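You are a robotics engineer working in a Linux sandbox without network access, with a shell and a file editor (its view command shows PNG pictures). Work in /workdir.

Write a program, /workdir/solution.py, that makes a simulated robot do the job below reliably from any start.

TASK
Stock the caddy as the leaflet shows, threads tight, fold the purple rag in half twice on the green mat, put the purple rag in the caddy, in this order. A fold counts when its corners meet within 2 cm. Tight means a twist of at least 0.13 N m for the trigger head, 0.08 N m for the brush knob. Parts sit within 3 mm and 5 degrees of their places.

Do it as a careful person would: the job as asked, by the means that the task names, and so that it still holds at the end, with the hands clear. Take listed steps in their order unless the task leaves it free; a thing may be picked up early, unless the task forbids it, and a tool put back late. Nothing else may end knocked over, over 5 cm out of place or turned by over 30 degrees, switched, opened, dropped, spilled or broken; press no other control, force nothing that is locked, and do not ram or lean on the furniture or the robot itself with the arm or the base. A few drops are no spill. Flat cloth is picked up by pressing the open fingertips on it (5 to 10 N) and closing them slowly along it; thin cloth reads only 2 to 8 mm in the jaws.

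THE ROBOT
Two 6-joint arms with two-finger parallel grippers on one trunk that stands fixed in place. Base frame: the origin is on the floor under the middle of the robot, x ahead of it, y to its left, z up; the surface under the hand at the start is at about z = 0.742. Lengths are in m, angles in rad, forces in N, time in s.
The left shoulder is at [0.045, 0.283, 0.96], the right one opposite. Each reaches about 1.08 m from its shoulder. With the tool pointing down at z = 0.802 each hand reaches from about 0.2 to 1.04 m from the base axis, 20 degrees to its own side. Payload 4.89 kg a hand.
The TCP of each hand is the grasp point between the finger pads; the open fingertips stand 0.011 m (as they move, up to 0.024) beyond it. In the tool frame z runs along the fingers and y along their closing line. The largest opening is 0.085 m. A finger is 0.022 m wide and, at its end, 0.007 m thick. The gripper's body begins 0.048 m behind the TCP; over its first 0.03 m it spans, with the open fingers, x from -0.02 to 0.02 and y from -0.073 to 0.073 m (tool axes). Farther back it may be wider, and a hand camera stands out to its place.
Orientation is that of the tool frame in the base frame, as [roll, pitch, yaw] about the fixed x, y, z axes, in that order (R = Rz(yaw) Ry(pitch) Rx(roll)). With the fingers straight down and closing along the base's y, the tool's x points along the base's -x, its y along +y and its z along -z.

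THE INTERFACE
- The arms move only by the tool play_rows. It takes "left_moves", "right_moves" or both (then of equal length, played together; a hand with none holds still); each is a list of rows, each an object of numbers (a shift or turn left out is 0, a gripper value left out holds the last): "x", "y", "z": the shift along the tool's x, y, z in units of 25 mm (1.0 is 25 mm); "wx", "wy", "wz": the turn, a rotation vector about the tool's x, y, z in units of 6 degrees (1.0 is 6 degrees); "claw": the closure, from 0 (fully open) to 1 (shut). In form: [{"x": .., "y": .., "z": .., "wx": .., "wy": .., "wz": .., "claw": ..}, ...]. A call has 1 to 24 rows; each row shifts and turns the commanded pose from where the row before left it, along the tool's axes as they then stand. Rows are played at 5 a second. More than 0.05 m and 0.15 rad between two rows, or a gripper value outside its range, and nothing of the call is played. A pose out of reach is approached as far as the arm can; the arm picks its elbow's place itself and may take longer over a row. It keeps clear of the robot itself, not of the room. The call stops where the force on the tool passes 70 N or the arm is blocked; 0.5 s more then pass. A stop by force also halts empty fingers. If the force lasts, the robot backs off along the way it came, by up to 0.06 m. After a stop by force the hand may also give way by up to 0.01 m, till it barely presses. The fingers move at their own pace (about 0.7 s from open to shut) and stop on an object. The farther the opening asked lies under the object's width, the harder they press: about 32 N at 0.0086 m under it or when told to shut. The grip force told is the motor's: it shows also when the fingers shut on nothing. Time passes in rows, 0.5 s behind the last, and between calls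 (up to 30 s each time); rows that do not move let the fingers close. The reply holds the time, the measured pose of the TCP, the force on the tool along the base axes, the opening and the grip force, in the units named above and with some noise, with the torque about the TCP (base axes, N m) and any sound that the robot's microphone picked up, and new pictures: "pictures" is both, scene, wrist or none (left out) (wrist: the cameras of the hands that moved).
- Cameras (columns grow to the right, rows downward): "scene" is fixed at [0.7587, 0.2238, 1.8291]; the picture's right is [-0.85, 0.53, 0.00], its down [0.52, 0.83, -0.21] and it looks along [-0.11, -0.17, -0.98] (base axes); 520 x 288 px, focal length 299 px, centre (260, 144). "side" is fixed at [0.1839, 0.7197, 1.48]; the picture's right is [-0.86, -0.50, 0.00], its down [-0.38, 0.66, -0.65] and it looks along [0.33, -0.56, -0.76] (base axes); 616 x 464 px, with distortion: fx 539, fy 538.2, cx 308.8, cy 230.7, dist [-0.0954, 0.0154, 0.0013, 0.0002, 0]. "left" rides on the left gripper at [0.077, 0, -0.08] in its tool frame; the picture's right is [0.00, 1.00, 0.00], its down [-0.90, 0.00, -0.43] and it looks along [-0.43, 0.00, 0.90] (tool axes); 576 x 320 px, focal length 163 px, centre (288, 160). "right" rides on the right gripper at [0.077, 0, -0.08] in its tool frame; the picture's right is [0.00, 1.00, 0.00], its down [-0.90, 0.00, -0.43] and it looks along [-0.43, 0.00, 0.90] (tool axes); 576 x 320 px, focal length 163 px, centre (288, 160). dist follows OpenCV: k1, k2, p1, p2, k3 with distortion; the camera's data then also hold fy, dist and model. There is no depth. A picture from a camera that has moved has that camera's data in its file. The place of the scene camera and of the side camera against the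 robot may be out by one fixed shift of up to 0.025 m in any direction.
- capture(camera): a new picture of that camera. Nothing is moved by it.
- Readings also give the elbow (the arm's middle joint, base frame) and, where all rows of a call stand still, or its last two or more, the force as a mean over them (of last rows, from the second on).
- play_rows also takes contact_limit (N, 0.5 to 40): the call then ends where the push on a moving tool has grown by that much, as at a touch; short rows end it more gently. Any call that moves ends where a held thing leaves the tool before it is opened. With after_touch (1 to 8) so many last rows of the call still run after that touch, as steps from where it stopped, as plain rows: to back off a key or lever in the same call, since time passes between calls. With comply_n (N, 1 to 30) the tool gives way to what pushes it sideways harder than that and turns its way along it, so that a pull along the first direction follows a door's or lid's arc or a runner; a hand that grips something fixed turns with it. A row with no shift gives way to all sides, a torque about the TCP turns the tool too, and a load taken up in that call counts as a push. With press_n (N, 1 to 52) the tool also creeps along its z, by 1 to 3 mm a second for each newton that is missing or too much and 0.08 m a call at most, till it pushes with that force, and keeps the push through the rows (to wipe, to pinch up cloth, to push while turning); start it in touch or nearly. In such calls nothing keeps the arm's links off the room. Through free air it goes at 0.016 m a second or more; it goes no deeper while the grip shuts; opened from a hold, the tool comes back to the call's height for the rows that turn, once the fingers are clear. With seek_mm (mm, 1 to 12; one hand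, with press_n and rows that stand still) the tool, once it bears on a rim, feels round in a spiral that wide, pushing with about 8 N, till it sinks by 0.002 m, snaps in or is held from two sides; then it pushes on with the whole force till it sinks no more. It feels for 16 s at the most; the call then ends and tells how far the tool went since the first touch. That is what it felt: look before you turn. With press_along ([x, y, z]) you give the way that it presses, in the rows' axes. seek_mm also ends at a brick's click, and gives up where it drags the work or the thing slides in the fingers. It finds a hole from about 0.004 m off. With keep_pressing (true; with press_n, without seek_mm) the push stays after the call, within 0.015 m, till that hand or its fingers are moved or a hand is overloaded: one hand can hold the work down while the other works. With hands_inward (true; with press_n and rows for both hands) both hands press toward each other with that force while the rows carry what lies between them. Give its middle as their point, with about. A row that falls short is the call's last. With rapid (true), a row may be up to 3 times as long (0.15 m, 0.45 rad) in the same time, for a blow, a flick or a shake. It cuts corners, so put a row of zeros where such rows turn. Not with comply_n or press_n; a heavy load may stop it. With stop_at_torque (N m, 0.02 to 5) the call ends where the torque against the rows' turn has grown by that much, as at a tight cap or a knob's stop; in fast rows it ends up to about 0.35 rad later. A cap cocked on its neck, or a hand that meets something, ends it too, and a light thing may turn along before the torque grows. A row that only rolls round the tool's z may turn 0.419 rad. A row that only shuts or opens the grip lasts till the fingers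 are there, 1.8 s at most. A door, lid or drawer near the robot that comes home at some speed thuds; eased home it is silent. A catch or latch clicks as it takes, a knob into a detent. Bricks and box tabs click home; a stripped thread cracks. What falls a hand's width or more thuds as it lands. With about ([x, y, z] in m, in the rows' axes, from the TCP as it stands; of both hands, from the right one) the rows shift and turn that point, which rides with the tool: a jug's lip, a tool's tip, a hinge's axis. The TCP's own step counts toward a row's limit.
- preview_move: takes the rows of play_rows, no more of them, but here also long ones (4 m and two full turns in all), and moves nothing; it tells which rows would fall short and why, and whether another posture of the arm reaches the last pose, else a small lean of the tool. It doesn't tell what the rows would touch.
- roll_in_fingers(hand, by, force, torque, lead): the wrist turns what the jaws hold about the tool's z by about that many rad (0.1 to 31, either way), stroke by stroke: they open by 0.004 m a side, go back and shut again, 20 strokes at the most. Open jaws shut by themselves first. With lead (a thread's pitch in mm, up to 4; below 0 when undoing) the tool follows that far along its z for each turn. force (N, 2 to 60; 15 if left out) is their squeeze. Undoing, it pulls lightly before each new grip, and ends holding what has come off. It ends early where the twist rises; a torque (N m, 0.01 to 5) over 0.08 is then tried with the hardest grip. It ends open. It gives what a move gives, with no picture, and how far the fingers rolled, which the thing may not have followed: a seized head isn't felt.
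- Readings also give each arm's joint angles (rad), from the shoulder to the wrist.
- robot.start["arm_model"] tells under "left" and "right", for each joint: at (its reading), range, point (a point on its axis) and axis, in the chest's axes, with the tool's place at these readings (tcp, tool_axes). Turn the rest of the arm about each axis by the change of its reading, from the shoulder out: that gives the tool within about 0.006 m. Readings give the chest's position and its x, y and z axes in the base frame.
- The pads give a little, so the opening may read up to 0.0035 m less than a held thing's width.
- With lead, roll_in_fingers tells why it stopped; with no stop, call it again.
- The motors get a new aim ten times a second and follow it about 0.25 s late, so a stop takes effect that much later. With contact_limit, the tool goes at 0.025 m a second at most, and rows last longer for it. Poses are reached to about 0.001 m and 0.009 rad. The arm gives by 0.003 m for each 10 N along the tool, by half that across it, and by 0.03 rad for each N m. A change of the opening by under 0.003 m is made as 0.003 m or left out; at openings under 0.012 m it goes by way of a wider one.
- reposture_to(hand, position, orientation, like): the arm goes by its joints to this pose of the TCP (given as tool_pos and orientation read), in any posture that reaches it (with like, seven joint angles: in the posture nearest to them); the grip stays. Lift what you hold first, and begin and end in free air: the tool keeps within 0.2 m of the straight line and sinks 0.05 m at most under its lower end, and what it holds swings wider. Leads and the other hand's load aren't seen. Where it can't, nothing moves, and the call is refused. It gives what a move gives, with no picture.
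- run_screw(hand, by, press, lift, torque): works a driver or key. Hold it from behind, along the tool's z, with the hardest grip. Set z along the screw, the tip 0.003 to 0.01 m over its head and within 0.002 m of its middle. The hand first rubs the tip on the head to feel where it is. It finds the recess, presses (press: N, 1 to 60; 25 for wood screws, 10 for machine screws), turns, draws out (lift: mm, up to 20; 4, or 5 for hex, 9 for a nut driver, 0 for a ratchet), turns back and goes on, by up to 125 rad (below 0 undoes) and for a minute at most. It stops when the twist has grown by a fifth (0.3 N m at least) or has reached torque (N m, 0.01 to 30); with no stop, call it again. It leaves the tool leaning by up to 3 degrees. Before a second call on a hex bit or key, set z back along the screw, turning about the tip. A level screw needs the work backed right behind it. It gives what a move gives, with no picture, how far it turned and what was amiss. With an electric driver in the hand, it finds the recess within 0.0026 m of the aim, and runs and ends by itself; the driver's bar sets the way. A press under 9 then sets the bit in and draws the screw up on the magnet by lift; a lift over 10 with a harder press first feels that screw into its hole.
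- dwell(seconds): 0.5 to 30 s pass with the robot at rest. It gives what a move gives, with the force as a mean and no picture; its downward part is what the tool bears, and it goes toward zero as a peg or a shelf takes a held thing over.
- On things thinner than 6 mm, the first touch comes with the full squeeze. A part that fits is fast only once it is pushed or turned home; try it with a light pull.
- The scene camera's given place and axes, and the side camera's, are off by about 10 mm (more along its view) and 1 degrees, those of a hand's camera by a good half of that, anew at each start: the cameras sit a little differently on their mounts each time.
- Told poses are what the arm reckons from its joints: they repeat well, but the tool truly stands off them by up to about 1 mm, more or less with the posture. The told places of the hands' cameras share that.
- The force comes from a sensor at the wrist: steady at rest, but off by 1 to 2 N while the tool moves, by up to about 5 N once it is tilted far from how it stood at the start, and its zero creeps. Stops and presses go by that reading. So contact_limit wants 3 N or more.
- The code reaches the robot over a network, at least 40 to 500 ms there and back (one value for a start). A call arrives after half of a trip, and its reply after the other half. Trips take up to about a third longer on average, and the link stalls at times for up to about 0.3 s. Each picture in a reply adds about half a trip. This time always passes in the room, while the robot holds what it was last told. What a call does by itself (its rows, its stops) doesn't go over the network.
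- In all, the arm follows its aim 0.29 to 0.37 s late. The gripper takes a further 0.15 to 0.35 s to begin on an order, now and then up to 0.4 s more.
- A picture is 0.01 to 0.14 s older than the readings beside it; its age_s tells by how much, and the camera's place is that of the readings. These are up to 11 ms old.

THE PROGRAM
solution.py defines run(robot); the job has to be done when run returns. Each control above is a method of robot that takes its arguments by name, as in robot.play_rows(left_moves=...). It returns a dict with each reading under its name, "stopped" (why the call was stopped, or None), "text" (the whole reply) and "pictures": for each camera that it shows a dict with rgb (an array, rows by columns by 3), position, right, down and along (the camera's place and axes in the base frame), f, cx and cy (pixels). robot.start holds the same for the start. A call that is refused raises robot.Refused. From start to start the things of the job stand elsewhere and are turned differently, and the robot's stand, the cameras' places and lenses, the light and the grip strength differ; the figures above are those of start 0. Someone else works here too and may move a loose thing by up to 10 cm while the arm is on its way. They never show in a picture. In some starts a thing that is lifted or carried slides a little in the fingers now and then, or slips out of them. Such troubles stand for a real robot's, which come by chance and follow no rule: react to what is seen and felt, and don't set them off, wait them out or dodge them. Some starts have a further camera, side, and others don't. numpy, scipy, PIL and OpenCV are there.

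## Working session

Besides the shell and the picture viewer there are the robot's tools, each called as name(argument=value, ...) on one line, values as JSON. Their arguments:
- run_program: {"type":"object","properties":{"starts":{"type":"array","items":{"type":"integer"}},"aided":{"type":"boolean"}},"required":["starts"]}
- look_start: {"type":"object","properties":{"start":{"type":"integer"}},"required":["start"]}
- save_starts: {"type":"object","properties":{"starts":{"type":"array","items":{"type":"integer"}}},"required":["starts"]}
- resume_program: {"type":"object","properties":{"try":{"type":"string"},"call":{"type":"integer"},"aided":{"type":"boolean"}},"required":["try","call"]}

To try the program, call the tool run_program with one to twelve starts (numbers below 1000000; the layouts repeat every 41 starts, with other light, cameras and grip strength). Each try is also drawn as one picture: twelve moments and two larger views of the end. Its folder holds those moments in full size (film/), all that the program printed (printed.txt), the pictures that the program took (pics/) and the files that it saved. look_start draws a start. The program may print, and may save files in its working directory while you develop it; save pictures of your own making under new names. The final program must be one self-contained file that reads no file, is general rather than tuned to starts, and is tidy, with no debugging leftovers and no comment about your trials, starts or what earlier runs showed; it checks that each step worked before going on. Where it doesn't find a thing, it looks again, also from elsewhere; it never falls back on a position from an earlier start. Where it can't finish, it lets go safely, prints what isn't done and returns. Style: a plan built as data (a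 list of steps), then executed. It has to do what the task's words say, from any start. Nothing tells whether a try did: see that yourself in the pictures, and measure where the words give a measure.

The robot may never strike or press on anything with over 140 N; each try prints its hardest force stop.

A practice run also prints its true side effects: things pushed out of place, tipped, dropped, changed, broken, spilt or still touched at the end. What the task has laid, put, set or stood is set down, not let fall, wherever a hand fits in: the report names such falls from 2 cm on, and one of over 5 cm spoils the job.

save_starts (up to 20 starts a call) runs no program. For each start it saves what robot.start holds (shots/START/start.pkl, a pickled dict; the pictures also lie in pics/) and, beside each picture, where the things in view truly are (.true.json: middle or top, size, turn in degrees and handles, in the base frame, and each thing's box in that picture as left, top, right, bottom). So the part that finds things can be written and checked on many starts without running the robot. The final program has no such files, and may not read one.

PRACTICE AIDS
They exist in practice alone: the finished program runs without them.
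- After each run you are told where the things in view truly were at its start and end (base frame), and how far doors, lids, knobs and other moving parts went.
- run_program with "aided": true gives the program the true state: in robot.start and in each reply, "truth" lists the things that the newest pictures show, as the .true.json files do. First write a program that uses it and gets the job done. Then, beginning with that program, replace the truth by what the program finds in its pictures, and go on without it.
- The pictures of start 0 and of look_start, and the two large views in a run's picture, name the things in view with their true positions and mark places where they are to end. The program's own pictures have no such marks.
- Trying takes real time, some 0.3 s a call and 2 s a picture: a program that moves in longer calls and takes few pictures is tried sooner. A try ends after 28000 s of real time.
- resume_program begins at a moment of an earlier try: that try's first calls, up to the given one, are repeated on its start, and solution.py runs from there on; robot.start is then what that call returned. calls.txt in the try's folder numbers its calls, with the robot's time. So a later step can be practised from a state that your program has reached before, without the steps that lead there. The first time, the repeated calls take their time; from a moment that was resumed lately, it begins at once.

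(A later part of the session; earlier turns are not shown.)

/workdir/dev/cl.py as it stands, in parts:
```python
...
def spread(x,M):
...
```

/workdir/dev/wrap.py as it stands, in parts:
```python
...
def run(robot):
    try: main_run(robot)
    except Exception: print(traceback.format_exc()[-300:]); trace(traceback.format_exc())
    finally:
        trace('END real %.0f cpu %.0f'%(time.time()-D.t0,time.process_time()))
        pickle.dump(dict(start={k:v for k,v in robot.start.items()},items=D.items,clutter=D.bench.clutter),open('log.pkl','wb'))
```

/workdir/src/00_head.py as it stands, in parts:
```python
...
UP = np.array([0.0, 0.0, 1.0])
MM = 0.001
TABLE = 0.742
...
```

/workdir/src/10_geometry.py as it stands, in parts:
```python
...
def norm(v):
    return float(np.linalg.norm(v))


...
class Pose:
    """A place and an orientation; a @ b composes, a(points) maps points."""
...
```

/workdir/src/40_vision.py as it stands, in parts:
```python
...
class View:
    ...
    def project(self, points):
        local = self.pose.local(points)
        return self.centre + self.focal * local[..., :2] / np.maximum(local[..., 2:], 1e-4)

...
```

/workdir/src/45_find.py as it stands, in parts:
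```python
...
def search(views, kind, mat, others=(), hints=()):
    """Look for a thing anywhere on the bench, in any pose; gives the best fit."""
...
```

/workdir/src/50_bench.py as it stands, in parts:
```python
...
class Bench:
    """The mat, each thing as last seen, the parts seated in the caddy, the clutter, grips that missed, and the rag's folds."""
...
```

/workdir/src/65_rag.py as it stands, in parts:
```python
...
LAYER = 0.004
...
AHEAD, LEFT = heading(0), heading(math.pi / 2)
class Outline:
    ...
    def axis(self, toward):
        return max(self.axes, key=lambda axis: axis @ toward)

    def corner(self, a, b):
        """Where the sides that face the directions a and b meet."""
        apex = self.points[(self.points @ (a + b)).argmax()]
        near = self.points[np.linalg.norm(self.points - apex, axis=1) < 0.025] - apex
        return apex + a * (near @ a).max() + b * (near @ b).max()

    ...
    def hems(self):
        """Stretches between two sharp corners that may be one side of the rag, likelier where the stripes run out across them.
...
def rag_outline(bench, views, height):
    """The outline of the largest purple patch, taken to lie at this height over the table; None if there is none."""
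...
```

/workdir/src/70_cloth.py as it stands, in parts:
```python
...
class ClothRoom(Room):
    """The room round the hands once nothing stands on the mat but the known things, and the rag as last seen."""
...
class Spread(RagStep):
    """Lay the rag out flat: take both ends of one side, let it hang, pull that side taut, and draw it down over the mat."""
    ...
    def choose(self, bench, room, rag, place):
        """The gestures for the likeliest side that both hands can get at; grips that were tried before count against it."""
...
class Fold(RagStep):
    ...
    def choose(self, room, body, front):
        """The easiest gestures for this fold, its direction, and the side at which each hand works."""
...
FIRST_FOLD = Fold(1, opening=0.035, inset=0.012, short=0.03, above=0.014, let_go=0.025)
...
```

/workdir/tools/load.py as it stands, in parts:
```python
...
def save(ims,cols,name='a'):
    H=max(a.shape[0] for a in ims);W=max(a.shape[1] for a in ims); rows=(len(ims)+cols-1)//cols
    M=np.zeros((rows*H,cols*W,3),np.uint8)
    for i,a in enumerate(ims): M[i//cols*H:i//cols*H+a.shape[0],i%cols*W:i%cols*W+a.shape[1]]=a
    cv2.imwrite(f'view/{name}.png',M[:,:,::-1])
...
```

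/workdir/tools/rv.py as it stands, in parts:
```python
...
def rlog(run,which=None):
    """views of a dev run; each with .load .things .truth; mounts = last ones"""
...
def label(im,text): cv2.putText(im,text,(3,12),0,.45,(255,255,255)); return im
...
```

run_program(starts=[221,173,186,177,207,246,253,256,261,266,273,280], aided=true)

```text
start 221: the program ran to its end; ended at 598 s after 214 calls; force stops 0; side effects: ck bottle on the floor; ck knob on the floor; ck handle on the floor; ck roll on the floor; ck cover on the floor; picture: runs/028_start221/film.png
truly, at the start (base frame, m): square bottle middle [0.628, -0.122, 0.806], turned -9.0 degrees; dip tube middle [0.65, 0.35, 0.814], turned -90.0 degrees; seat brush middle [0.604, -0.201, 0.765], turned -106.0 degrees; roller handle middle [0.945, 0.038, 0.818], turned 55.0 degrees; lint roll middle [0.814, -0.346, 0.78], turned -13.0 degrees; roll cover middle [0.655, -0.286, 0.78], turned 77.0 degrees; trigger head middle [0.941, 0.275, 0.775], turned 122.0 degrees; brush knob middle [0.863, -0.411, 0.755], turned -161.0 degrees; purple rag middle [0.807, -0.129, 0.758], its own corners [[0.774, -0.117, 0.744], [0.744, -0.207, 0.782], [0.772, -0.243, 0.744], [0.927, -0.079, 0.744]], 41% lying open; green mat top [0.75, -0.06, 0.742], turned 90.0 degrees; caddy top [0.693, 0.185, 0.747], turned 90.0 degrees; caddy middle [0.735, 0.185, 0.766], turned -90.0 degrees; vent cap middle [0.625, 0.505, 0.753], turned -90.0 degrees
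truly, at the end (base frame, m): square bottle middle [0.319, 0.514, 0.025], turned -3.0 degrees; dip tube middle [0.65, 0.35, 0.814], turned -90.0 degrees; seat brush middle [0.567, -0.143, 0.765], turned -157.0 degrees; roller handle middle [0.456, 0.61, 0.02], turned -39.0 degrees; lint roll middle [0.464, -0.578, 0.019], turned 16.0 degrees; roll cover middle [1.091, 0.388, 0.023], turned 179.0 degrees; trigger head middle [0.941, 0.275, 0.775], turned 122.0 degrees; brush knob middle [0.409, -0.488, 0.013], turned 166.0 degrees; purple rag middle [0.728, -0.164, 0.747], its own corners [[0.892, -0.049, 0.749], [0.858, -0.317, 0.744], [0.563, -0.277, 0.744], [0.599, -0.013, 0.744]], 98% lying open; green mat top [0.75, -0.06, 0.742], turned 90.0 degrees; caddy top [0.693, 0.185, 0.747], turned 90.0 degrees; vent cap middle [0.625, 0.505, 0.753], turned -90.0 degrees; motor cover middle [0.655, 0.685, 0.794], turned -90.0 degrees; foam filter middle [0.655, 0.595, 0.751], turned -90.0 degrees; red lead middle [0.669, -0.594, 0.743]
the job is done

start 173: the program ran to its end; ended at 553 s after 169 calls; force stops 0; side effects: ck bottle on the floor; ck brush on the floor; ck knob on the floor; ck roll on the floor; ck rag is still touched; picture: runs/028_start173/film.png
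truly, at the start (base frame, m): square bottle middle [0.633, -0.297, 0.806], turned 172.0 degrees; dip tube middle [0.65, 0.4, 0.814], turned -90.0 degrees; seat brush middle [0.652, -0.402, 0.765], turned -174.0 degrees; roller handle middle [0.711, 0.379, 0.826], turned -97.0 degrees; lint roll middle [0.869, -0.193, 0.78], turned -129.0 degrees; roll cover middle [0.716, -0.182, 0.78], turned -91.0 degrees; trigger head middle [0.915, 0.354, 0.775], turned -93.0 degrees; brush knob middle [0.83, -0.341, 0.755], turned 11.0 degrees; purple rag middle [0.773, -0.035, 0.76], its own corners [[0.745, -0.017, 0.744], [0.699, -0.1, 0.776], [0.722, -0.143, 0.744], [0.894, -0.044, 0.744]], 37% lying open; green mat top [0.75, -0.01, 0.742], turned 90.0 degrees; caddy top [0.693, 0.235, 0.747], turned 90.0 degrees; caddy middle [0.735, 0.235, 0.766], turned -90.0 degrees
truly, at the end (base frame, m): square bottle middle [0.371, 0.584, 0.025], turned -123.0 degrees; dip tube middle [0.65, 0.4, 0.814], turned -90.0 degrees; seat brush middle [0.4, -0.508, 0.023], turned -176.0 degrees; roller handle middle [0.711, 0.379, 0.826], turned -97.0 degrees; lint roll middle [0.428, -0.227, 0.019], turned 170.0 degrees; roll cover middle [0.584, -0.237, 0.78], turned -81.0 degrees; trigger head middle [0.915, 0.354, 0.775], turned -93.0 degrees; brush knob middle [1.197, -0.431, 0.013], turned -70.0 degrees; purple rag middle [0.699, -0.124, 0.752], its own corners [[0.833, 0.017, 0.755], [0.849, -0.259, 0.75], [0.623, -0.234, 0.756], [0.576, 0.007, 0.79]], 91% lying open; green mat top [0.75, -0.01, 0.742], turned 90.0 degrees; caddy top [0.693, 0.235, 0.747], turned 90.0 degrees; caddy middle [0.735, 0.235, 0.766], turned -90.0 degrees; red lead middle [0.669, -0.544, 0.743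]; blue lead middle [0.669, -0.636, 0.743]
spread the rag on the mat: the right hand didn't get hold of the rag
spread the rag on the mat: the rag doesn't lie flat
spread the rag on the mat: the rag slipped from the right hand
spread the rag on the mat: an arm was stopped on its way (stopped in row 3 (right hand): the held thing left the tool; the commanded pose is now the measured one)
oves, **options)["stopped"]
              ~~~~~~~~~^^^^^^^^^^^^^^^^^^^^^^^^^^^^^^^^^
  File "solution.py", line 2387, in logged
    if time.time()-D.t0>CAP or D.calls>2500: raise RuntimeError('dev cap')
                                             ^^^^^^^^^^^^^^^^^^^^^^^^^^^^^
RuntimeError: dev cap

start 186: the program ran to its end; ended at 557 s after 202 calls; force stops 0; side effects: ck bottle on the floor; ck brush on the floor; ck knob on the floor; ck cover on the floor; picture: runs/028_start186/film.png
truly, at the start (base frame, m): square bottle middle [0.534, -0.231, 0.806], turned 107.0 degrees; dip tube middle [0.55, 0.5, 0.814], turned -90.0 degrees; seat brush middle [0.743, -0.267, 0.765], turned -177.0 degrees; roller handle middle [0.952, 0.567, 0.76], turned 98.0 degrees; lint roll middle [0.695, -0.341, 0.78], turned -89.0 degrees; roll cover middle [0.627, -0.288, 0.78], turned -121.0 degrees; trigger head middle [0.729, 0.564, 0.755], turned 177.0 degrees; brush knob middle [0.562, 0.067, 0.755], turned -99.0 degrees; purple rag middle [0.685, -0.008, 0.759], its own corners [[0.651, 0.009, 0.744], [0.609, -0.072, 0.782], [0.65, -0.122, 0.744], [0.815, 0.034, 0.744]], 41% lying open; green mat top [0.65, 0.09, 0.742], turned 90.0 degrees; caddy top [0.643, 0.32, 0.747], turned 66.0 degrees; caddy middle [0.681, 0.303, 0.766], turned -114.0 degrees;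 red plug middle [0.684, -0.421, 0.747], turned 90.0 degrees; torch middle [0.874, -0.45, 0.883], turned -90.0 degrees; red lead middle [0.569, -0.444, 0.743]; red plug middle [0.684, -0.467, 0.747], turned 90.0 degrees
truly, at the end (base frame, m): square bottle middle [0.48, 0.203, 0.025], turned 122.0 degrees; dip tube middle [0.55, 0.5, 0.814], turned -90.0 degrees; seat brush middle [0.38, 0.493, 0.023], turned -177.0 degrees; roller handle middle [0.952, 0.567, 0.76], turned 98.0 degrees; lint roll middle [0.776, -0.324, 0.78], turned -80.0 degrees; roll cover middle [0.813, 0.221, 0.038], turned -42.0 degrees; trigger head middle [0.729, 0.564, 0.755], turned 177.0 degrees; brush knob middle [0.483, 1.11, 0.013], turned -126.0 degrees; purple rag middle [0.614, -0.089, 0.746], its own corners [[0.756, 0.051, 0.748], [0.757, -0.227, 0.747], [0.466, -0.222, 0.746], [0.513, 0.048, 0.744]], 95% lying open; green mat top [0.65, 0.09, 0.742], turned 90.0 degrees; caddy top [0.643, 0.32, 0.747], turned 66.0 degrees; vent cap middle [0.525, 0.655, 0.753], turned -90.0 degrees; blue lead middle [0.569, -0.536, 0.743]; yellow lead middle [0.569, -0.628, 0.743]; red lead middle [0.569, -0.444, 0.743]; foam filter middle [0.555, 0.745, 0.751], turned -90.0 degrees
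the job is done

start 177: the program ran to its end; ended at 569 s after 202 calls; force stops 0; side effects: ck bottle on the floor; ck brush on the floor; ck knob on the floor; ck roll on the floor; ck cover on the floor; picture: runs/028_start177/film.png
truly, at the start (base frame, m): square bottle middle [0.653, -0.154, 0.806], turned 74.0 degrees; dip tube middle [0.45, 0.45, 0.814], turned -90.0 degrees; seat brush middle [0.542, -0.276, 0.765], turned 25.0 degrees; roller handle middle [0.637, 0.2, 0.818], turned -11.0 degrees; lint roll middle [0.405, -0.098, 0.78], turned -6.0 degrees; roll cover middle [0.679, -0.339, 0.78], turned -125.0 degrees; trigger head middle [0.648, 0.312, 0.775], turned -67.0 degrees; brush knob middle [0.615, -0.275, 0.755], turned 101.0 degrees; purple rag middle [0.599, -0.018, 0.761], its own corners [[0.571, -0.012, 0.744], [0.536, -0.099, 0.78], [0.565, -0.125, 0.744], [0.714, 0.009, 0.744]], 37% lying open; green mat top [0.55, 0.04, 0.742], turned 90.0 degrees; caddy top [0.477, 0.291, 0.747], turned 6.0 degrees; caddy middle [0.481, 0.249, 0.766], turned -174.0 degrees; chair kit leaflet middle [0.9, 0.171, 0.873], turned -97.0 degrees; waste tank middle [0.66, 0.58, 0.79], turned -90.0 degrees; red plug middle [0.584, -0.471, 0.747], turned 90.0 degrees; torch middle [0.774, -0.5, 0.883], turned -90.0 degrees
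truly, at the end (base frame, m): square bottle middle [0.412, 0.532, 0.025], turned -33.0 degrees; dip tube middle [0.45, 0.45, 0.814], turned -90.0 degrees; seat brush middle [0.208, -0.446, 0.018], turned 77.0 degrees; roller handle middle [0.637, 0.2, 0.818], turned -11.0 degrees; lint roll middle [0.285, -0.557, 0.019], turned 1.0 degrees; roll cover middle [0.407, -0.229, 0.023], turned 68.0 degrees; trigger head middle [0.648, 0.312, 0.775], turned -67.0 degrees; brush knob middle [0.44, -0.728, 0.013], turned -82.0 degrees; purple rag middle [0.568, -0.138, 0.744], its own corners [[0.421, 0.002, 0.744], [0.424, -0.276, 0.748], [0.714, -0.272, 0.754], [0.717, -0.002, 0.746]], 100% lying open; green mat top [0.55, 0.04, 0.742], turned 90.0 degrees; caddy top [0.477, 0.291, 0.747], turned 6.0 degrees; vent cap middle [0.425, 0.605, 0.753], turned -90.0 degrees; blue lead middle [0.469, -0.586, 0.743]; red lead middle [0.469, -0.494, 0.743]; foam filter middle [0.455, 0.695, 0.751], turned -90.0 degrees; yellow lead middle [0.469, -0.678, 0.743]
truly, parts that move: light switch rocker turns from -7 (shut) to 7 (open) degrees: 7 at the start, 7 to 7 on the way, 7 at the end
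the job is done

start 207: the program ran to its end; ended at 546 s after 207 calls; force stops 1, the hardest at 70 N; side effects: ck bottle on the floor; ck knob on the floor; ck roll on the floor; ck cover on the floor; picture: runs/028_start207/film.png
truly, at the start (base frame, m): square bottle middle [0.469, -0.183, 0.806], turned -9.0 degrees; dip tube middle [0.5, 0.4, 0.814], turned -90.0 degrees; seat brush middle [0.641, -0.319, 0.765], turned 127.0 degrees; roller handle middle [0.663, 0.387, 0.826], turned -172.0 degrees; lint roll middle [0.461, -0.27, 0.78], turned 148.0 degrees; roll cover middle [0.741, -0.345, 0.78], turned 137.0 degrees; trigger head middle [0.812, 0.4, 0.756], turned 77.0 degrees; brush knob middle [0.563, -0.349, 0.755], turned 66.0 degrees; purple rag middle [0.624, -0.099, 0.758], its own corners [[0.598, -0.089, 0.744], [0.547, -0.166, 0.781], [0.577, -0.203, 0.744], [0.768, -0.041, 0.745]], 40% lying open; green mat top [0.6, -0.01, 0.742], turned 90.0 degrees; caddy top [0.555, 0.218, 0.747], turned 86.0 degrees; caddy middle [0.597, 0.215, 0.766], turned -94.0 degrees; torch middle [0.824, -0.55, 0.883], turned -90.0 degrees; red plug middle [0.634, -0.521, 0.747], turned 90.0 degrees; radio middle [0.824, -0.64, 0.89], turned -90.0 degrees; red plug middle [0.634, -0.567, 0.747], turned 90.0 degrees
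truly, at the end (base frame, m): square bottle middle [0.305, 0.037, 0.025], turned 102.0 degrees; dip tube middle [0.5, 0.4, 0.814], turned -90.0 degrees; seat brush middle [0.646, -0.35, 0.765], turned 135.0 degrees; roller handle middle [0.663, 0.387, 0.826], turned -172.0 degrees; lint roll middle [0.33, 0.499, 0.038], turned 105.0 degrees; roll cover middle [0.332, -0.5, 0.038], turned 136.0 degrees; trigger head middle [0.812, 0.4, 0.756], turned 77.0 degrees; brush knob middle [0.935, 0.034, 0.014], turned -44.0 degrees; purple rag middle [0.64, -0.167, 0.744], its own corners [[0.505, -0.018, 0.744], [0.487, -0.296, 0.745], [0.78, -0.313, 0.744], [0.796, -0.043, 0.744]], 100% lying open; green mat top [0.6, -0.01, 0.742], turned 90.0 degrees; caddy top [0.555, 0.218, 0.747], turned 86.0 degrees; vent cap middle [0.475, 0.555, 0.753], turned -90.0 degrees; motor cover middle [0.505, 0.735, 0.794], turned -90.0 degrees; foam filter middle [0.505, 0.645, 0.751], turned -90.0 degrees; red lead middle [0.519, -0.544, 0.743]; blue lead middle [0.519, -0.636, 0.743]
the job is done

start 246: the program ran to its end; ended at 530 s after 200 calls; force stops 0; side effects: ck bottle on the floor; ck brush on the floor; ck knob on the floor; ck roll on the floor; ck cover on the floor; picture: runs/028_start246/film.png
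truly, at the start (base frame, m): square bottle middle [0.778, -0.383, 0.806], turned 91.0 degrees; dip tube middle [0.5, 0.45, 0.814], turned -90.0 degrees; seat brush middle [0.528, -0.175, 0.765], turned 142.0 degrees; roller handle middle [0.628, 0.392, 0.818], turned 167.0 degrees; lint roll middle [0.482, -0.044, 0.78], turned 25.0 degrees; roll cover middle [0.648, -0.262, 0.78], turned -99.0 degrees; trigger head middle [0.778, 0.413, 0.775], turned 27.0 degrees; brush knob middle [0.545, -0.349, 0.755], turned 1.0 degrees; purple rag middle [0.649, -0.018, 0.761], its own corners [[0.621, -0.012, 0.744], [0.586, -0.099, 0.78], [0.615, -0.125, 0.744], [0.764, 0.009, 0.744]], 37% lying open; green mat top [0.6, 0.04, 0.742], turned 90.0 degrees; caddy top [0.522, 0.233, 0.747], turned 83.0 degrees; caddy middle [0.564, 0.228, 0.766], turned -97.0 degrees; torch middle [0.824, -0.5, 0.883], turned -90.0 degrees; red plug middle [0.634, -0.471, 0.747], turned 90.0 degrees; red plug middle [0.634, -0.517, 0.747], turned 90.0 degrees; red lead middle [0.519, -0.494, 0.743]
truly, at the end (base frame, m): square bottle middle [0.599, -0.651, 0.025], turned 107.0 degrees; dip tube middle [0.5, 0.45, 0.814], turned -90.0 degrees; seat brush middle [0.569, -0.105, 0.018], turned -124.0 degrees; roller handle middle [0.628, 0.392, 0.818], turned 167.0 degrees; lint roll middle [0.398, -0.511, 0.019], turned 78.0 degrees; roll cover middle [0.356, -0.097, 0.023], turned 75.0 degrees; trigger head middle [0.778, 0.413, 0.775], turned 27.0 degrees; brush knob middle [0.329, -0.496, 0.013], turned 29.0 degrees; purple rag middle [0.612, -0.156, 0.745], its own corners [[0.746, -0.01, 0.757], [0.767, -0.284, 0.749], [0.475, -0.302, 0.75], [0.455, -0.031, 0.748]], 100% lying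 open; green mat top [0.6, 0.04, 0.742], turned 90.0 degrees; caddy top [0.522, 0.233, 0.747], turned 83.0 degrees; vent cap middle [0.475, 0.605, 0.753], turned -90.0 degrees; blue lead middle [0.519, -0.586, 0.743]; red lead middle [0.519, -0.494, 0.743]; foam filter middle [0.505, 0.695, 0.751], turned -90.0 degrees; motor cover middle [0.505, 0.785, 0.794], turned -90.0 degrees
the job is done

start 253: the program ran to its end; ended at 562 s after 210 calls; force stops 0; side effects: ck bottle on the floor; ck brush on the floor; ck knob on the floor; ck handle on the floor; ck roll on the floor; picture: runs/028_start253/film.png
truly, at the start (base frame, m): square bottle middle [0.589, -0.296, 0.806], turned 65.0 degrees; dip tube middle [0.5, 0.4, 0.814], turned -90.0 degrees; seat brush middle [0.481, -0.177, 0.765], turned -122.0 degrees; roller handle middle [0.642, 0.067, 0.818], turned 60.0 degrees; lint roll middle [0.477, -0.26, 0.78], turned -13.0 degrees; roll cover middle [0.445, -0.356, 0.78], turned -178.0 degrees; trigger head middle [0.83, 0.358, 0.755], turned -89.0 degrees; brush knob middle [0.577, -0.433, 0.755], turned -49.0 degrees; purple rag middle [0.663, -0.081, 0.76], its own corners [[0.627, -0.069, 0.744], [0.587, -0.153, 0.78], [0.677, -0.128, 0.824], [0.786, -0.05, 0.744]], 38% lying open; green mat top [0.6, -0.01, 0.742], turned 90.0 degrees; caddy top [0.543, 0.235, 0.747], turned 90.0 degrees; caddy middle [0.585, 0.235, 0.766], turned -90.0 degrees; waste tank middle [0.71, 0.53, 0.79], turned -90.0 degrees; torch middle [0.824, -0.55, 0.883], turned -90.0 degrees; tank lid middle [0.585, 0.53, 0.756], turned -90.0 degrees; red plug middle [0.634, -0.521, 0.747], turned 90.0 degrees
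truly, at the end (base frame, m): square bottle middle [0.546, 0.755, 0.025], turned 156.0 degrees; dip tube middle [0.5, 0.4, 0.814], turned -90.0 degrees; seat brush middle [0.319, 0.489, 0.018], turned 126.0 degrees; roller handle middle [0.291, 0.206, 0.02], turned -126.0 degrees; lint roll middle [0.225, 0.367, 0.019], turned -31.0 degrees; roll cover middle [0.331, 0.5, 0.074], turned 171.0 degrees; trigger head middle [0.83, 0.358, 0.755], turned -89.0 degrees; brush knob middle [0.834, -0.437, 0.014], turned -2.0 degrees; purple rag middle [0.639, -0.183, 0.745], its own corners [[0.788, -0.052, 0.755], [0.784, -0.324, 0.746], [0.494, -0.317, 0.744], [0.496, -0.04, 0.744]], 100% lying open; green mat top [0.6, -0.01, 0.742], turned 90.0 degrees; caddy top [0.543, 0.235, 0.747], turned 90.0 degrees; vent cap middle [0.475, 0.555, 0.753], turned -90.0 degrees; motor cover middle [0.505, 0.735, 0.794], turned -90.0 degrees; foam filter middle [0.505, 0.645, 0.751], turned -90.0 degrees; red lead middle [0.519, -0.544, 0.743]; blue lead middle [0.519, -0.636, 0.743]
truly, parts that move: light switch rocker turns from -7 (shut) to 7 (open) degrees: 7 at the start, 7 to 7 on the way, 7 at the end
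the job is done

start 256: the program ran to its end; ended at 561 s after 200 calls; force stops 0; side effects: ck bottle on the floor; ck brush on the floor; ck knob on the floor; ck roll on the floor; ck cover on the floor; picture: runs/028_start256/film.png
truly, at the start (base frame, m): square bottle middle [0.732, -0.267, 0.806], turned 163.0 degrees; dip tube middle [0.5, 0.5, 0.814], turned -90.0 degrees; seat brush middle [0.501, -0.12, 0.765], turned 134.0 degrees; roller handle middle [0.76, 0.496, 0.818], turned -56.0 degrees; lint roll middle [0.449, -0.218, 0.78], turned 112.0 degrees; roll cover middle [0.593, -0.214, 0.78], turned -177.0 degrees; trigger head middle [0.609, 0.563, 0.756], turned 25.0 degrees; brush knob middle [0.723, -0.086, 0.755], turned -167.0 degrees; purple rag middle [0.62, 0.074, 0.759], its own corners [[0.587, 0.085, 0.744], [0.543, 0.007, 0.783], [0.607, -0.053, 0.744], [0.756, 0.127, 0.744]], 40% lying open; green mat top [0.6, 0.09, 0.742], turned 90.0 degrees; caddy top [0.543, 0.335, 0.747], turned 90.0 degrees; caddy middle [0.585, 0.335, 0.766], turned -90.0 degrees; chair kit leaflet middle [0.93, 0.184, 0.873], turned -89.0 degrees; waste tank middle [0.71, 0.63, 0.79], turned -90.0 degrees; tank lid middle [0.585, 0.63, 0.756], turned -90.0 degrees; brush nozzle middle [0.695, 0.715, 0.791], turned 0.0 degrees
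truly, at the end (base frame, m): square bottle middle [0.095, 0.271, 0.025], turned -129.0 degrees; dip tube middle [0.5, 0.5, 0.814], turned -90.0 degrees; seat brush middle [-0.298, 1.16, 0.02], turned -50.0 degrees; roller handle middle [0.76, 0.496, 0.818], turned -56.0 degrees; lint roll middle [0.305, 0.552, 0.019], turned -157.0 degrees; roll cover middle [0.382, 0.426, 0.023], turned -161.0 degrees; trigger head middle [0.609, 0.563, 0.756], turned 25.0 degrees; brush knob middle [0.328, 0.497, 0.013], turned 167.0 degrees; purple rag middle [0.618, -0.089, 0.745], its own corners [[0.778, 0.025, 0.748], [0.749, -0.24, 0.749], [0.457, -0.207, 0.744], [0.498, 0.066, 0.744]], 98% lying open; green mat top [0.6, 0.09, 0.742], turned 90.0 degrees; caddy top [0.543, 0.335, 0.747], turned 90.0 degrees; vent cap middle [0.475, 0.655, 0.753], turned -90.0 degrees; blue lead middle [0.519, -0.536, 0.743]; yellow lead middle [0.519, -0.628, 0.743]; red lead middle [0.519, -0.444, 0.743]; foam filter middle [0.505, 0.745, 0.751], turned -90.0 degrees
the job is done

start 261: the program ran to its end; ended at 535 s after 192 calls; force stops 0; side effects: ck bottle on the floor; ck brush on the floor; ck knob on the floor; ck roll on the floor; picture: runs/028_start261/film.png
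truly, at the start (base frame, m): square bottle middle [0.568, -0.339, 0.806], turned 31.0 degrees; dip tube middle [0.55, 0.4, 0.814], turned -90.0 degrees; seat brush middle [0.568, -0.042, 0.765], turned 163.0 degrees; roller handle middle [0.836, 0.417, 0.818], turned 135.0 degrees; lint roll middle [0.486, -0.24, 0.78], turned -61.0 degrees; roll cover middle [0.626, -0.231, 0.78], turned 65.0 degrees; trigger head middle [0.841, 0.246, 0.775], turned -98.0 degrees; brush knob middle [0.601, -0.145, 0.755], turned -76.0 degrees; purple rag middle [0.699, -0.068, 0.761], its own corners [[0.671, -0.062, 0.744], [0.636, -0.149, 0.78], [0.665, -0.175, 0.744], [0.814, -0.041, 0.744]], 37% lying open; green mat top [0.65, -0.01, 0.742], turned 90.0 degrees; caddy top [0.577, 0.172, 0.747], turned 112.0 degrees; caddy middle [0.616, 0.188, 0.766], turned -68.0 degrees; torch middle [0.874, -0.55, 0.883], turned -90.0 degrees; red plug middle [0.684, -0.521, 0.747], turned 90.0 degrees; tank lid middle [0.635, 0.53, 0.756], turned -90.0 degrees; waste tank middle [0.76, 0.53, 0.79], turned -90.0 degrees
truly, at the end (base frame, m): square bottle middle [-0.032, 0.48, 0.025], turned 13.0 degrees; dip tube middle [0.55, 0.4, 0.814], turned -90.0 degrees; seat brush middle [0.379, 0.501, 0.023], turned 154.0 degrees; roller handle middle [0.836, 0.417, 0.818], turned 135.0 degrees; lint roll middle [0.314, 0.457, 0.019], turned -47.0 degrees; roll cover middle [0.376, 0.497, 0.072], turned 84.0 degrees; trigger head middle [0.841, 0.246, 0.775], turned -98.0 degrees; brush knob middle [-0.007, 0.594, 0.014], turned -13.0 degrees; purple rag middle [0.632, -0.188, 0.744], its own corners [[0.503, -0.037, 0.75], [0.469, -0.304, 0.744], [0.757, -0.34, 0.752], [0.793, -0.067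, 0.744]], 100% lying open; green mat top [0.65, -0.01, 0.742], turned 90.0 degrees; caddy top [0.577, 0.172, 0.747], turned 112.0 degrees; vent cap middle [0.525, 0.555, 0.753], turned -90.0 degrees; motor cover middle [0.555, 0.735, 0.794], turned -90.0 degrees; foam filter middle [0.555, 0.645, 0.751], turned -90.0 degrees; red lead middle [0.569, -0.544, 0.743]; blue lead middle [0.569, -0.636, 0.743]
the job is done

start 266: the program ran to its end; ended at 563 s after 205 calls; force stops 0; side effects: ck bottle on the floor; ck brush on the floor; ck knob on the floor; ck cover on the floor; picture: runs/028_start266/film.png
truly, at the start (base frame, m): square bottle middle [0.831, -0.186, 0.806], turned -16.0 degrees; dip tube middle [0.55, 0.45, 0.814], turned -90.0 degrees; seat brush middle [0.551, -0.33, 0.765], turned 39.0 degrees; roller handle middle [0.718, 0.521, 0.812], turned 30.0 degrees; lint roll middle [0.538, -0.196, 0.78], turned 28.0 degrees; roll cover middle [0.703, -0.221, 0.78], turned -173.0 degrees; trigger head middle [0.625, 0.516, 0.756], turned -173.0 degrees; brush knob middle [0.501, 0.009, 0.755], turned -32.0 degrees; purple rag middle [0.699, -0.018, 0.761], its own corners [[0.671, -0.012, 0.744], [0.636, -0.099, 0.78], [0.665, -0.125, 0.744], [0.814, 0.009, 0.744]], 37% lying open; green mat top [0.65, 0.04, 0.742], turned 90.0 degrees; caddy top [0.645, 0.219, 0.747], turned 93.0 degrees; caddy middle [0.687, 0.221, 0.766], turned -87.0 degrees
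truly, at the end (base frame, m): square bottle middle [0.274, 0.688, 0.025], turned -162.0 degrees; dip tube middle [0.55, 0.45, 0.814], turned -90.0 degrees; seat brush middle [0.617, 0.361, 0.018], turned -177.0 degrees; roller handle middle [0.718, 0.521, 0.812], turned 30.0 degrees; lint roll middle [0.537, -0.292, 0.78], turned 47.0 degrees; roll cover middle [0.72, 0.769, 0.038], turned 47.0 degrees; trigger head middle [0.625, 0.516, 0.756], turned -173.0 degrees; brush knob middle [0.291, -0.031, 0.014], turned 125.0 degrees; purple rag middle [0.647, -0.123, 0.744], its own corners [[0.504, 0.02, 0.745], [0.502, -0.257, 0.745], [0.789, -0.264, 0.747], [0.799, 0.006, 0.746]], 100% lying open; green mat top [0.65, 0.04, 0.742], turned 90.0 degrees; caddy top [0.645, 0.219, 0.747], turned 93.0 degrees; vent cap middle [0.525, 0.605, 0.753], turned -90.0 degrees; blue lead middle [0.569, -0.586, 0.743]; red lead middle [0.569, -0.494, 0.743]; foam filter middle [0.555, 0.695, 0.751], turned -90.0 degrees; yellow lead middle [0.569, -0.678, 0.743]
truly, parts that move: light switch rocker turns from -7 (shut) to 7 (open) degrees: 7 at the start, 7 to 7 on the way, 7 at the end
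the job is done

start 273: the program ran to its end; ended at 570 s after 205 calls; force stops 0; side effects: ck bottle on the floor; ck knob on the floor; ck roll on the floor; ck cover on the floor; picture: runs/028_start273/film.png
truly, at the start (base frame, m): square bottle middle [0.781, -0.317, 0.806], turned 151.0 degrees; dip tube middle [0.55, 0.4, 0.814], turned -90.0 degrees; seat brush middle [0.735, -0.399, 0.765], turned 94.0 degrees; roller handle middle [0.815, 0.232, 0.818], turned 16.0 degrees; lint roll middle [0.518, -0.047, 0.78], turned 4.0 degrees; roll cover middle [0.772, -0.196, 0.78], turned 163.0 degrees; trigger head middle [0.882, 0.325, 0.756], turned -18.0 degrees; brush knob middle [0.669, -0.44, 0.755], turned -174.0 degrees; purple rag middle [0.699, -0.068, 0.761], its own corners [[0.671, -0.061, 0.744], [0.637, -0.148, 0.78], [0.666, -0.175, 0.744], [0.814, -0.041, 0.744]], 37% lying open; green mat top [0.65, -0.01, 0.742], turned 90.0 degrees; caddy top [0.584, 0.233, 0.747], turned -5.0 degrees; caddy middle [0.58, 0.191, 0.766], turned 175.0 degrees; torch middle [0.874, -0.55, 0.883], turned -90.0 degrees; red plug middle [0.684, -0.521, 0.747], turned 90.0 degrees; red lead middle [0.569, -0.544, 0.743]; red plug middle [0.684, -0.567, 0.747], turned 90.0 degrees
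truly, at the end (base frame, m): square bottle middle [0.299, -0.465, 0.025], turned -154.0 degrees; dip tube middle [0.55, 0.4, 0.814], turned -90.0 degrees; seat brush middle [0.78, -0.363, 0.765], turned 98.0 degrees; roller handle middle [0.815, 0.232, 0.818], turned 16.0 degrees; lint roll middle [0.526, -0.632, 0.019], turned 51.0 degrees; roll cover middle [0.84, -0.679, 0.023], turned 142.0 degrees; trigger head middle [0.882, 0.325, 0.756], turned -18.0 degrees; brush knob middle [0.43, -0.487, 0.013], turned -153.0 degrees; purple rag middle [0.636, -0.186, 0.745], its own corners [[0.77, -0.039, 0.749], [0.796, -0.309, 0.75], [0.502, -0.336, 0.745], [0.482, -0.06, 0.749]], 100% lying open; green mat top [0.65, -0.01, 0.742], turned 90.0 degrees; caddy top [0.584, 0.233, 0.747], turned -5.0 degrees; vent cap middle [0.525, 0.555, 0.753], turned -90.0 degrees; motor cover middle [0.555, 0.735, 0.794], turned -90.0 degrees; foam filter middle [0.555, 0.645, 0.751], turned -90.0 degrees; red lead middle [0.569, -0.544, 0.743]; blue lead middle [0.569, -0.636, 0.743]
the job is done

start 280: the program ran to its end; ended at 578 s after 214 calls; force stops 0; side effects: ck bottle on the floor; ck brush on the floor; ck knob on the floor; ck roll on the floor; ck cover on the floor; picture: runs/028_start280/film.png
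truly, at the start (base frame, m): square bottle middle [0.572, -0.203, 0.806], turned -33.0 degrees; dip tube middle [0.5, 0.4, 0.814], turned -90.0 degrees; seat brush middle [0.492, -0.386, 0.765], turned 82.0 degrees; roller handle middle [0.578, 0.41, 0.826], turned 10.0 degrees; lint roll middle [0.5, 0.077, 0.78], turned 26.0 degrees; roll cover middle [0.659, -0.346, 0.78], turned 31.0 degrees; trigger head middle [0.783, 0.422, 0.775], turned -134.0 degrees; brush knob middle [0.439, -0.187, 0.755], turned 71.0 degrees; purple rag middle [0.649, -0.068, 0.761], its own corners [[0.621, -0.061, 0.744], [0.587, -0.148, 0.78], [0.616, -0.175, 0.744], [0.764, -0.041, 0.744]], 37% lying open; green mat top [0.6, -0.01, 0.742], turned 90.0 degrees; caddy top [0.705, 0.157, 0.747], turned -169.0 degrees; torch middle [0.824, -0.55, 0.883], turned -90.0 degrees; red plug middle [0.634, -0.521, 0.747], turned 90.0 degrees; red plug middle [0.634, -0.567, 0.747], turned 90.0 degrees; red lead middle [0.519, -0.544, 0.743]; caddy middle [0.697, 0.198, 0.766], turned 11.0 degrees
truly, at the end (base frame, m): square bottle middle [0.381, 0.324, 0.025], turned 47.0 degrees; dip tube middle [0.5, 0.4, 0.814], turned -90.0 degrees; seat brush middle [0.3, 0.607, 0.023], turned -83.0 degrees; roller handle middle [0.578, 0.41, 0.826], turned 10.0 degrees; lint roll middle [0.395, 0.474, 0.019], turned 98.0 degrees; roll cover middle [-0.208, 0.908, 0.023], turned -131.0 degrees; trigger head middle [0.783, 0.422, 0.775], turned -134.0 degrees; brush knob middle [0.329, 0.5, 0.013], turned 106.0 degrees; purple rag middle [0.599, -0.176, 0.744], its own corners [[0.437, -0.057, 0.748], [0.466, -0.326, 0.75], [0.756, -0.297, 0.753], [0.728, -0.021, 0.744]], 100% lying open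; green mat top [0.6, -0.01, 0.742], turned 90.0 degrees; caddy top [0.705, 0.157, 0.747], turned -169.0 degrees; vent cap middle [0.475, 0.555, 0.753], turned -90.0 degrees; motor cover middle [0.505, 0.735, 0.794], turned -90.0 degrees; foam filter middle [0.505, 0.645, 0.751], turned -90.0 degrees; red lead middle [0.519, -0.544, 0.743]; blue lead middle [0.519, -0.636, 0.743]
the job is done
```

```bash
cd /workdir; python - <<'E'
import glob,collections,numpy as np
R=[]
for f in sorted(glob.glob('runs/028_*/dev.txt')):
    for l in open(f):
        if l.startswith('TRIAL'):
            a=l.split(); R.append(dict(st=f[14:17],arm=a[1],far=a[2],k=a[3],inset=a[4],force=a[5],rows=a[6],cz=float(a[7]),i=a[8],w=float(a[9]),dz=float(a[10]),ran=a[11],w2=float(a[12])))
print(len(R))
def tab(*keys):
    g=collections.defaultdict(list)
    for r in R: g[tuple(r[k] for k in keys)].append(r)
    print(keys,'  '.join('%s:%d/%d'%(','.join(k),sum(r['w2']<1.2 for r in v),len(v)) for k,v in sorted(g.items())))
for r in R: r['flat']=str(int(r['cz']<4))
for k in ('k','st','arm','far','inset','force','rows','flat','i','ran'): tab(k)
tab('k','flat'); tab('k','force'); tab('k','inset'); tab('k','rows')
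for k in 'ABGCEHDF': print(k,'w',np.histogram([r['w2'] for r in R if r['k']==k],[-1,1.2,2.5,4,6,8,12,50])[0],'dz',np.percentile([r['dz'] for r in R if r['k']==k],[10,50,90]))
for r in R:
    if r['w2']<1.2 and r['k'] not in 'H': print(*r.values(),end=' | ')
E
```

```text
240
('k',) A:0/33  B:1/20  C:0/23  D:0/30  E:0/42  F:1/29  G:0/32  H:0/31
('st',) 177:0/24  186:0/20  207:1/24  221:1/18  246:0/20  253:0/20  256:0/20  261:0/22  266:0/24  273:0/22  280:0/26
('arm',) l:1/120  r:1/120
('far',) 0:1/116  1:1/124
('inset',) 10:1/125  20:1/115
('force',) 11:1/105  7:1/135
('rows',) 13:1/130  8:1/110
('flat',) 0:1/107  1:1/133
('i',) 0:1/58  1:0/58  2:1/62  3:0/62
('ran',) 0:0/7  1:2/233
('k', 'flat') A,0:0/10  A,1:0/23  B,0:0/11  B,1:1/9  C,0:0/10  C,1:0/13  D,0:0/9  D,1:0/21  E,0:0/25  E,1:0/17  F,0:1/14  F,1:0/15  G,0:0/13  G,1:0/19  H,0:0/15  H,1:0/16
('k', 'force') A,11:0/11  A,7:0/22  B,11:0/9  B,7:1/11  C,11:0/11  C,7:0/12  D,11:0/16  D,7:0/14  E,11:0/12  E,7:0/30  F,11:1/16  F,7:0/13  G,11:0/15  G,7:0/17  H,11:0/15  H,7:0/16
('k', 'inset') A,10:0/13  A,20:0/20  B,10:0/11  B,20:1/9  C,10:0/16  C,20:0/7  D,10:0/14  D,20:0/16  E,10:0/15  E,20:0/27  F,10:1/22  F,20:0/7  G,10:0/18  G,20:0/14  H,10:0/16  H,20:0/15
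('k', 'rows') A,13:0/15  A,8:0/18  B,13:0/11  B,8:1/9  C,13:0/15  C,8:0/8  D,13:0/19  D,8:0/11  E,13:0/22  E,8:0/20  F,13:1/15  F,8:0/14  G,13:0/18  G,8:0/14  H,13:0/15  H,8:0/16
A w [ 0  7 15 11  0  0  0] dz [1.84 2.3  3.42]
B w [1 3 9 7 0 0 0] dz [1.9  2.6  3.34]
G w [ 0  5 13 13  1  0  0] dz [1.4  2.05 4.05]
C w [ 0  0  8 14  1  0  0] dz [1.52 2.2  3.64]
E w [ 0  0  3 28  3  8  0] dz [1.71 2.2  2.59]
H w [ 0  0 15 16  0  0  0] dz [2.5 2.9 3.7]
D w [ 0  0  7 21  1  1  0] dz [2.2  3.   4.13]
F w [ 1  0  3 15  8  2  0] dz [2.2 2.9 3.8]
207 r 1 F 10 11 13 23.0 2 0.0 14.7 1 0.0 0 | 221 l 0 B 20 7 8 2.0 0 0.0 3.7 1 0.0 1 | 
```

```bash
cd /workdir; export OMP_NUM_THREADS=1; cat > tools/t39.py <<'E'
exec(open('tools/rv.py').read().split("if __name__")[0])
def one(run):
    def flat(i,e): t=e['truth'].get('purple rag'); return i<2 or (i>12 and t and t['lies_open']>0.97 and e['side'] in 'left right')
    b,V=rlog(run,flat); out=[]
    ids=[i for i in V if i>12 and i+1 in V and V[i].arm.side=='left' and V[i+1].arm.side=='right' and V[i].tool.p[2]>1.0][:4:2]
    for i in ids:
        v=V[i]; bench=Bench(b); bench.mat=v.mat; bench.things=v.things; o=rag_outline(bench,[v,V[i+1]],LAYER)
        C=np.array(v.truth['purple rag']['own_corners']); a=o.axis(AHEAD); l=np.cross(UP,a); s=''
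        for u,w in ((a,l),(a,-l),(-a,l),(-a,-l)):
            c=o.corner(u,w); t=C[np.linalg.norm(C-c,axis=1).argmin()]; s+=' (%3d,%3d;%2d)'%((c-t)@u*1000,(c-t)@w*1000,(t[2]-TABLE)*1000)
        m=v.truth['green mat_top']['top']; out.append('%s %d %s mat %s'%(run[5:],i,s,((v.mat.p-m)*1000).round(1)[:2]))
    return out
from multiprocessing import Pool
for l in Pool(2).imap(one,sorted(sum((glob.glob('runs/'+a) for a in sys.argv[1:]),[]))):
    for x in l: print(x)
E
echo "outward errors (x,y;z) far-left far-right near-left near-right"; python tools/t39.py '027*' '028*'
```

```text
outward errors (x,y;z) far-left far-right near-left near-right
027_start206 19  (  4,  1;13) (  3,  3;11) (  0,  0;13) (  2,  1; 4) mat [ 0.5 -0.2]
027_start207 20  (  0,  2; 2) ( -1,  6; 2) (  1,  1; 3) (  0,  0; 2) mat [0.3 0.7]
027_start217 20  (  2,  0; 7) ( -1,  6; 2) (  0,  1; 2) (  2,  0; 2) mat [0.1 0.4]
027_start217 24  (  5,  1;12) (  1,  5; 8) (  0,  0; 2) (  3,  3; 2) mat [0.1 0.4]
027_start218 24  (  3,  1; 2) (  2,  1; 8) (  0,  2; 6) (  0,  0; 3) mat [0.4 1.6]
027_start221 29  (  1, -1; 4) (  1,  6; 2) (  5,  0; 2) (  3,  1; 2) mat [-1.5 -0.7]
027_start221 36  (  1, -1; 5) (  0,  6; 2) (  2, -1; 2) (  2,  2; 2) mat [-1.5 -0.7]
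027_start224 35  ( -1,  4; 2) (  3,  2; 8) (  1,  0; 2) (  0,  1; 2) mat [ 0.2 -0.1]
027_start224 39  (  5,  1;12) (  5,  4;11) (  0,  1; 2) (  1,  2; 4) mat [ 0.2 -0.1]
027_start228 22  (  4,  1;13) (  4,  2;11) (  1, -1; 2) (  0,  0; 4) mat [-0.2  0.7]
027_start230 22  (  1,  0;10) (  2,  0;15) (  1,  0; 4) (  2,  0; 2) mat [-0.5  0.3]
027_start235 17  ( -1,  2; 2) (  0,  4; 7) (  2,  0; 3) (  3,  0; 2) mat [-1.3  0.3]
028_start173 32  (  2,  2;13) (  3,  0; 8) (  0, -1; 3) ( 17, 17;10) mat [ 1.1 -0.3]
028_start186 24  (  5,  0;12) ( -2,  3; 2) (  1,  2; 2) (  1,  0; 2) mat [-0.   0.7]
028_start221 30  (  2,  2; 7) (  0,  4; 2) (  2,  0; 2) (  2,  4; 2) mat [-1.5 -0.8]
028_start246 27  (  0, -1; 5) (  4,  1;12) (  2,  0;12) (  1,  2; 3) mat [ 0.1 -1. ]
028_start253 16  (  7,  3;16) (  5,  1;12) (  0,  0; 4) (  2,  0; 3) mat [ 0.6 -0.7]
028_start256 16  (  4,  1;14) (  5,  2;12) (  2,  0; 2) (  2, -1; 6) mat [-0.7 -0.3]
028_start273 14  (  3, -1;10) (  5,  3;11) (  2,  1;10) (  1,  0; 3) mat [0.8 0.9]
```

```bash
cd /workdir; sed -n 62,175p src/40_vision.py | cut -c1-220
```

```text
class View:
    """A picture with its camera, and the colour name of each pixel."""

    def __init__(self, picture, arm=None):
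        self.arm, self.focal = arm, picture["f"]
        self.centre = np.array([picture["cx"], picture["cy"]]) - 0.5
        axes = np.array([picture[name] for name in ("right", "down", "along")]).T
        self.told = Pose(picture["position"], Rotation.from_matrix(axes).as_matrix())
        rgb = np.asarray(picture["rgb"], np.float32)
        self.size = np.array(rgb.shape[1::-1])
        self.name_colours(rgb)
        self.image = cv2.GaussianBlur(rgb, (0, 0), 0.6) / self.brightness
        self.labels[:3] = self.labels[-3:] = self.labels[:, :3] = self.labels[:, -3:] = UNSEEN
        if arm:
            self.tool = arm.pose
            self.labels[self.robot_outline()] = UNSEEN

    def robot_outline(self):
        """The pixels that show the hand's own fingers or the other arm."""
        arm, other = self.arm, self.arm.body.other(self.arm)
        hidden = self.silhouette(gripper_shape(arm.opening), arm.pose, 6, 5) | self.silhouette(gripper_shape(other.opening), other.pose, 4)
        limbs = other.kin.limbs(other.pose) - self.pose.p
        rays = self.rays(np.stack(np.meshgrid(*[np.arange(2, side, 4) for side in self.size]), -1))
        covered = (rays @ limbs.T > np.sqrt(np.maximum((limbs ** 2).sum(1) - LIMB_RADIUS ** 2, 0))).any(-1)
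        return hidden | (cv2.resize(covered.astype(np.uint8), self.size.tolist(), interpolation=cv2.INTER_NEAREST) > 0)

    def without_load(self):
        """This view, with what the hand holds blanked out."""
        load = self.arm.load
        if load and load.kind:
            self.labels[self.silhouette(load.kind.shape, self.tool @ load.pose, 5)] = UNSEEN
        return self

    def name_colours(self, rgb):
        logs = np.log(cv2.GaussianBlur(rgb, (0, 0), 0.8) + 4)
        tint, light = logs[..., ::2] - logs[..., 1:2], logs.mean(-1)
        cast, level = self.arm.cast if self.arm else (MAT_TINT, 4.5)
        for radius in (0.13, 0.08, 0.05):
            near = (np.linalg.norm(tint - cast, axis=-1) < radius) & (light > 3.7)
            if near.mean() > 0.02:
                cast, level = np.median(tint[near], axis=0), np.median(light[near])
        if self.arm:
            self.arm.cast = cast, level
        self.tint, self.light, self.brightness = tint - cast, light - level, math.exp(level)
        index = np.clip(self.tint * 64 + 128.5, 0, 255).astype(int)
        self.labels = TINT_TABLE[index[..., 0], index[..., 1]]
        self.labels[self.mask("grey", "beige", "purple") & (self.light < -0.25) & (self.tint[..., 1] < 0.3)] = COLOURS.index("dark")
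        grey = (self.mask("grey") & (self.light > 0.3)).astype(np.float32)
        around = (cv2.blur(grey * self.light, (61, 61)) + 0.1 * TABLE_LIGHT) / (cv2.blur(grey, (61, 61)) + 0.1)
        self.labels[(grey > 0) & (self.light > around + 0.13)] = COLOURS.index("white")

    @property
    def pose(self):
        return self.told @ self.arm.mount if self.arm else self.told

    def project(self, points):
        local = self.pose.local(points)
        return self.centre + self.focal * local[..., :2] / np.maximum(local[..., 2:], 1e-4)

    def rays(self, uv):
        flat = (np.asarray(uv, float) - self.centre) / self.focal
        return unit(np.concatenate([flat, np.ones_like(flat[..., :1])], -1) @ self.pose.R.T)

    def on_plane(self, uv, z):
        rays, eye = self.rays(uv), self.pose.p
        return eye + rays * ((z - eye[2]) / np.minimum(rays[..., 2], -1e-3))[..., None]

    def mask(self, *colours):
        return colour_table(*colours)[self.labels]

    def silhouette(self, shape, pose, grow=0, solids=None):
        mask = np.zeros(self.size[::-1], np.uint8)
        for solid in shape.solids[:solids]:
            points = pose(solid.vertices)
            ahead = self.pose.local(points)[:, 2] > 0.01
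            if ahead.sum() > 2:
                outline = np.clip(self.project(points[ahead]), -2000, 2000)
                cv2.fillConvexPoly(mask, cv2.convexHull((outline * 16).astype(np.int32)), 1, shift=4)
        return cv2.dilate(mask, np.ones((2 * grow + 1,) * 2, np.uint8)) > 0

    def labels_under(self, uv):
        pixel = np.clip(uv + 0.5, 0, self.size - 1).astype(int)
        return self.labels[pixel[..., 1], pixel[..., 0]]

    def sees(self, uv):
        """Whether these pixels lie in the picture and clear of the robot."""
        return self.labels_under(uv) != UNSEEN

    def labels_at(self, points):
        return self.labels_under(self.project(points))


# ---------------------------------------------------------------- fitting shapes to pictures

ON_MAT = (0.05, 0.05, 1e-5, 1e-5, 1e-5, 1.0)
STANDING = (0.05, 0.05, 0.0005, 0.001, 0.001, 1.0)
ANY_WAY = (0.05, 0.05, 0.05, 0.5, 0.5, 0.5)
MOUNT_PLAY = np.array([0.006, 0.006, 0.006, 0.01, 0.01, 0.01])
EDGE_STRENGTH = 0.035


class Sighting:
    """A shape at a pose, and how far a fit may shift and turn it along the given axes."""

    def __init__(self, shape, pose, play=ON_MAT, axes=None):
        self.shape, self.pose, self.guess = shape, pose, pose
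        self.play, self.axes = np.array(play), np.eye(3) if axes is None else axes
        self.score, self.seen, self.merit, self.views = 0.0, 0, 0.0, []

    @property
    def middle(self):
        return self.pose(self.shape.middle)
```

```bash
cd /workdir; export OMP_NUM_THREADS=1; cat > tools/t30.py <<'E'
# pinch geometry from the dev log: top view with the fingers' footprints. t30.py cols run:view ...
exec(open('tools/rv.py').read().split("if __name__")[0])
import re
ims=[]
for a in sys.argv[2:]:
    run,ids=a.split(':'); ids=[int(i) for i in ids.split(',')]; b,V=rlog(run,[j for i in ids for j in (i-1,i)]); txt=open(f'runs/{run}/dev.txt').read()
    for i in ids:
        v=V[i]; bench=Bench(b); bench.mat=v.mat; bench.things=v.things; bench.clutter=b.clutter; o=bench.rag=rag_outline(bench,[V[i-1],v],LAYER); room=ClothRoom(bench)
        C=np.array(v.truth['purple rag']['own_corners']); ws=re.findall(r' v%d +pinch (\w+) w ([\d.]+)'%i,txt)
        if re.search(r' v%d fold'%i,txt): gs=FIRST_FOLD.choose(room,b,-AHEAD)[0]; op=.035
        else:
            P=[float(x) for x in re.search(r' v%d spread \[ *(\S+) +(\S+)'%i,txt).groups()]; at=[np.array([float(x),float(y)]) for x,y in re.findall(r'at \[ *(\S+) +([-\d.]+)',re.search(r' v%d spread.*'%i,txt)[0])]
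            best=None; op=.038
            for l,ends in sorted(o.hems(),key=lambda h:-h[0])[:5]:
                o.hems=lambda h=(9,ends):[h]; gs=Spread().choose(bench,room,o,Pose([*P,TABLE]))
                if gs:
                    d=sum(norm(g.poses[0].p[:2]-q) for g,q in zip(gs,at))
                    if not best or d<best[0]: best=(d,gs)
            gs=best[1]
        for g,(side,w) in zip(gs,ws):
            p=g.poses[0]; c=p([0,0,.024])*[1,1,0]+UP*(TABLE+.003); s=np.arange(45,-45,-.4)*MM; grid=c+s[:,None,None]*AHEAD+s[None,:,None]*LEFT
            u=V[i-1 if side=='left' else i]; uv=u.project(grid.reshape(-1,3)).reshape(len(s),len(s),2).astype(np.float32); im=cv2.remap(u.rgb,uv[...,0],uv[...,1],1)
            def px(q): return np.int32(np.c_[(45-(q-c)[:,1]*1000)/.4,(45-(q-c)[:,0]*1000)/.4])
            for sg in (1,-1): cv2.polylines(im,[px(p(np.array([[x,sg*(op/2+y),.023] for x,y in ((-.011,0),(.011,0),(.011,.007),(-.011,.007))])))],True,(255,60,60))
            for q in px(o.points): cv2.circle(im,tuple(q.tolist()),0,(255,255,255))
            for q in px(C): cv2.circle(im,tuple(q.tolist()),3,(255,255,0))
            ims.append(label(im,'%s %d %s w%s'%(run[-3:],i,side[0],w)))
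save(ims,int(sys.argv[1]))
E
python tools/t30.py 6 027_start221:32,37,42,47 027_start224:24,29,34 027_start238:23,28,33,48 027_start207:23 027_start235:20
```

```text
(no output)
```

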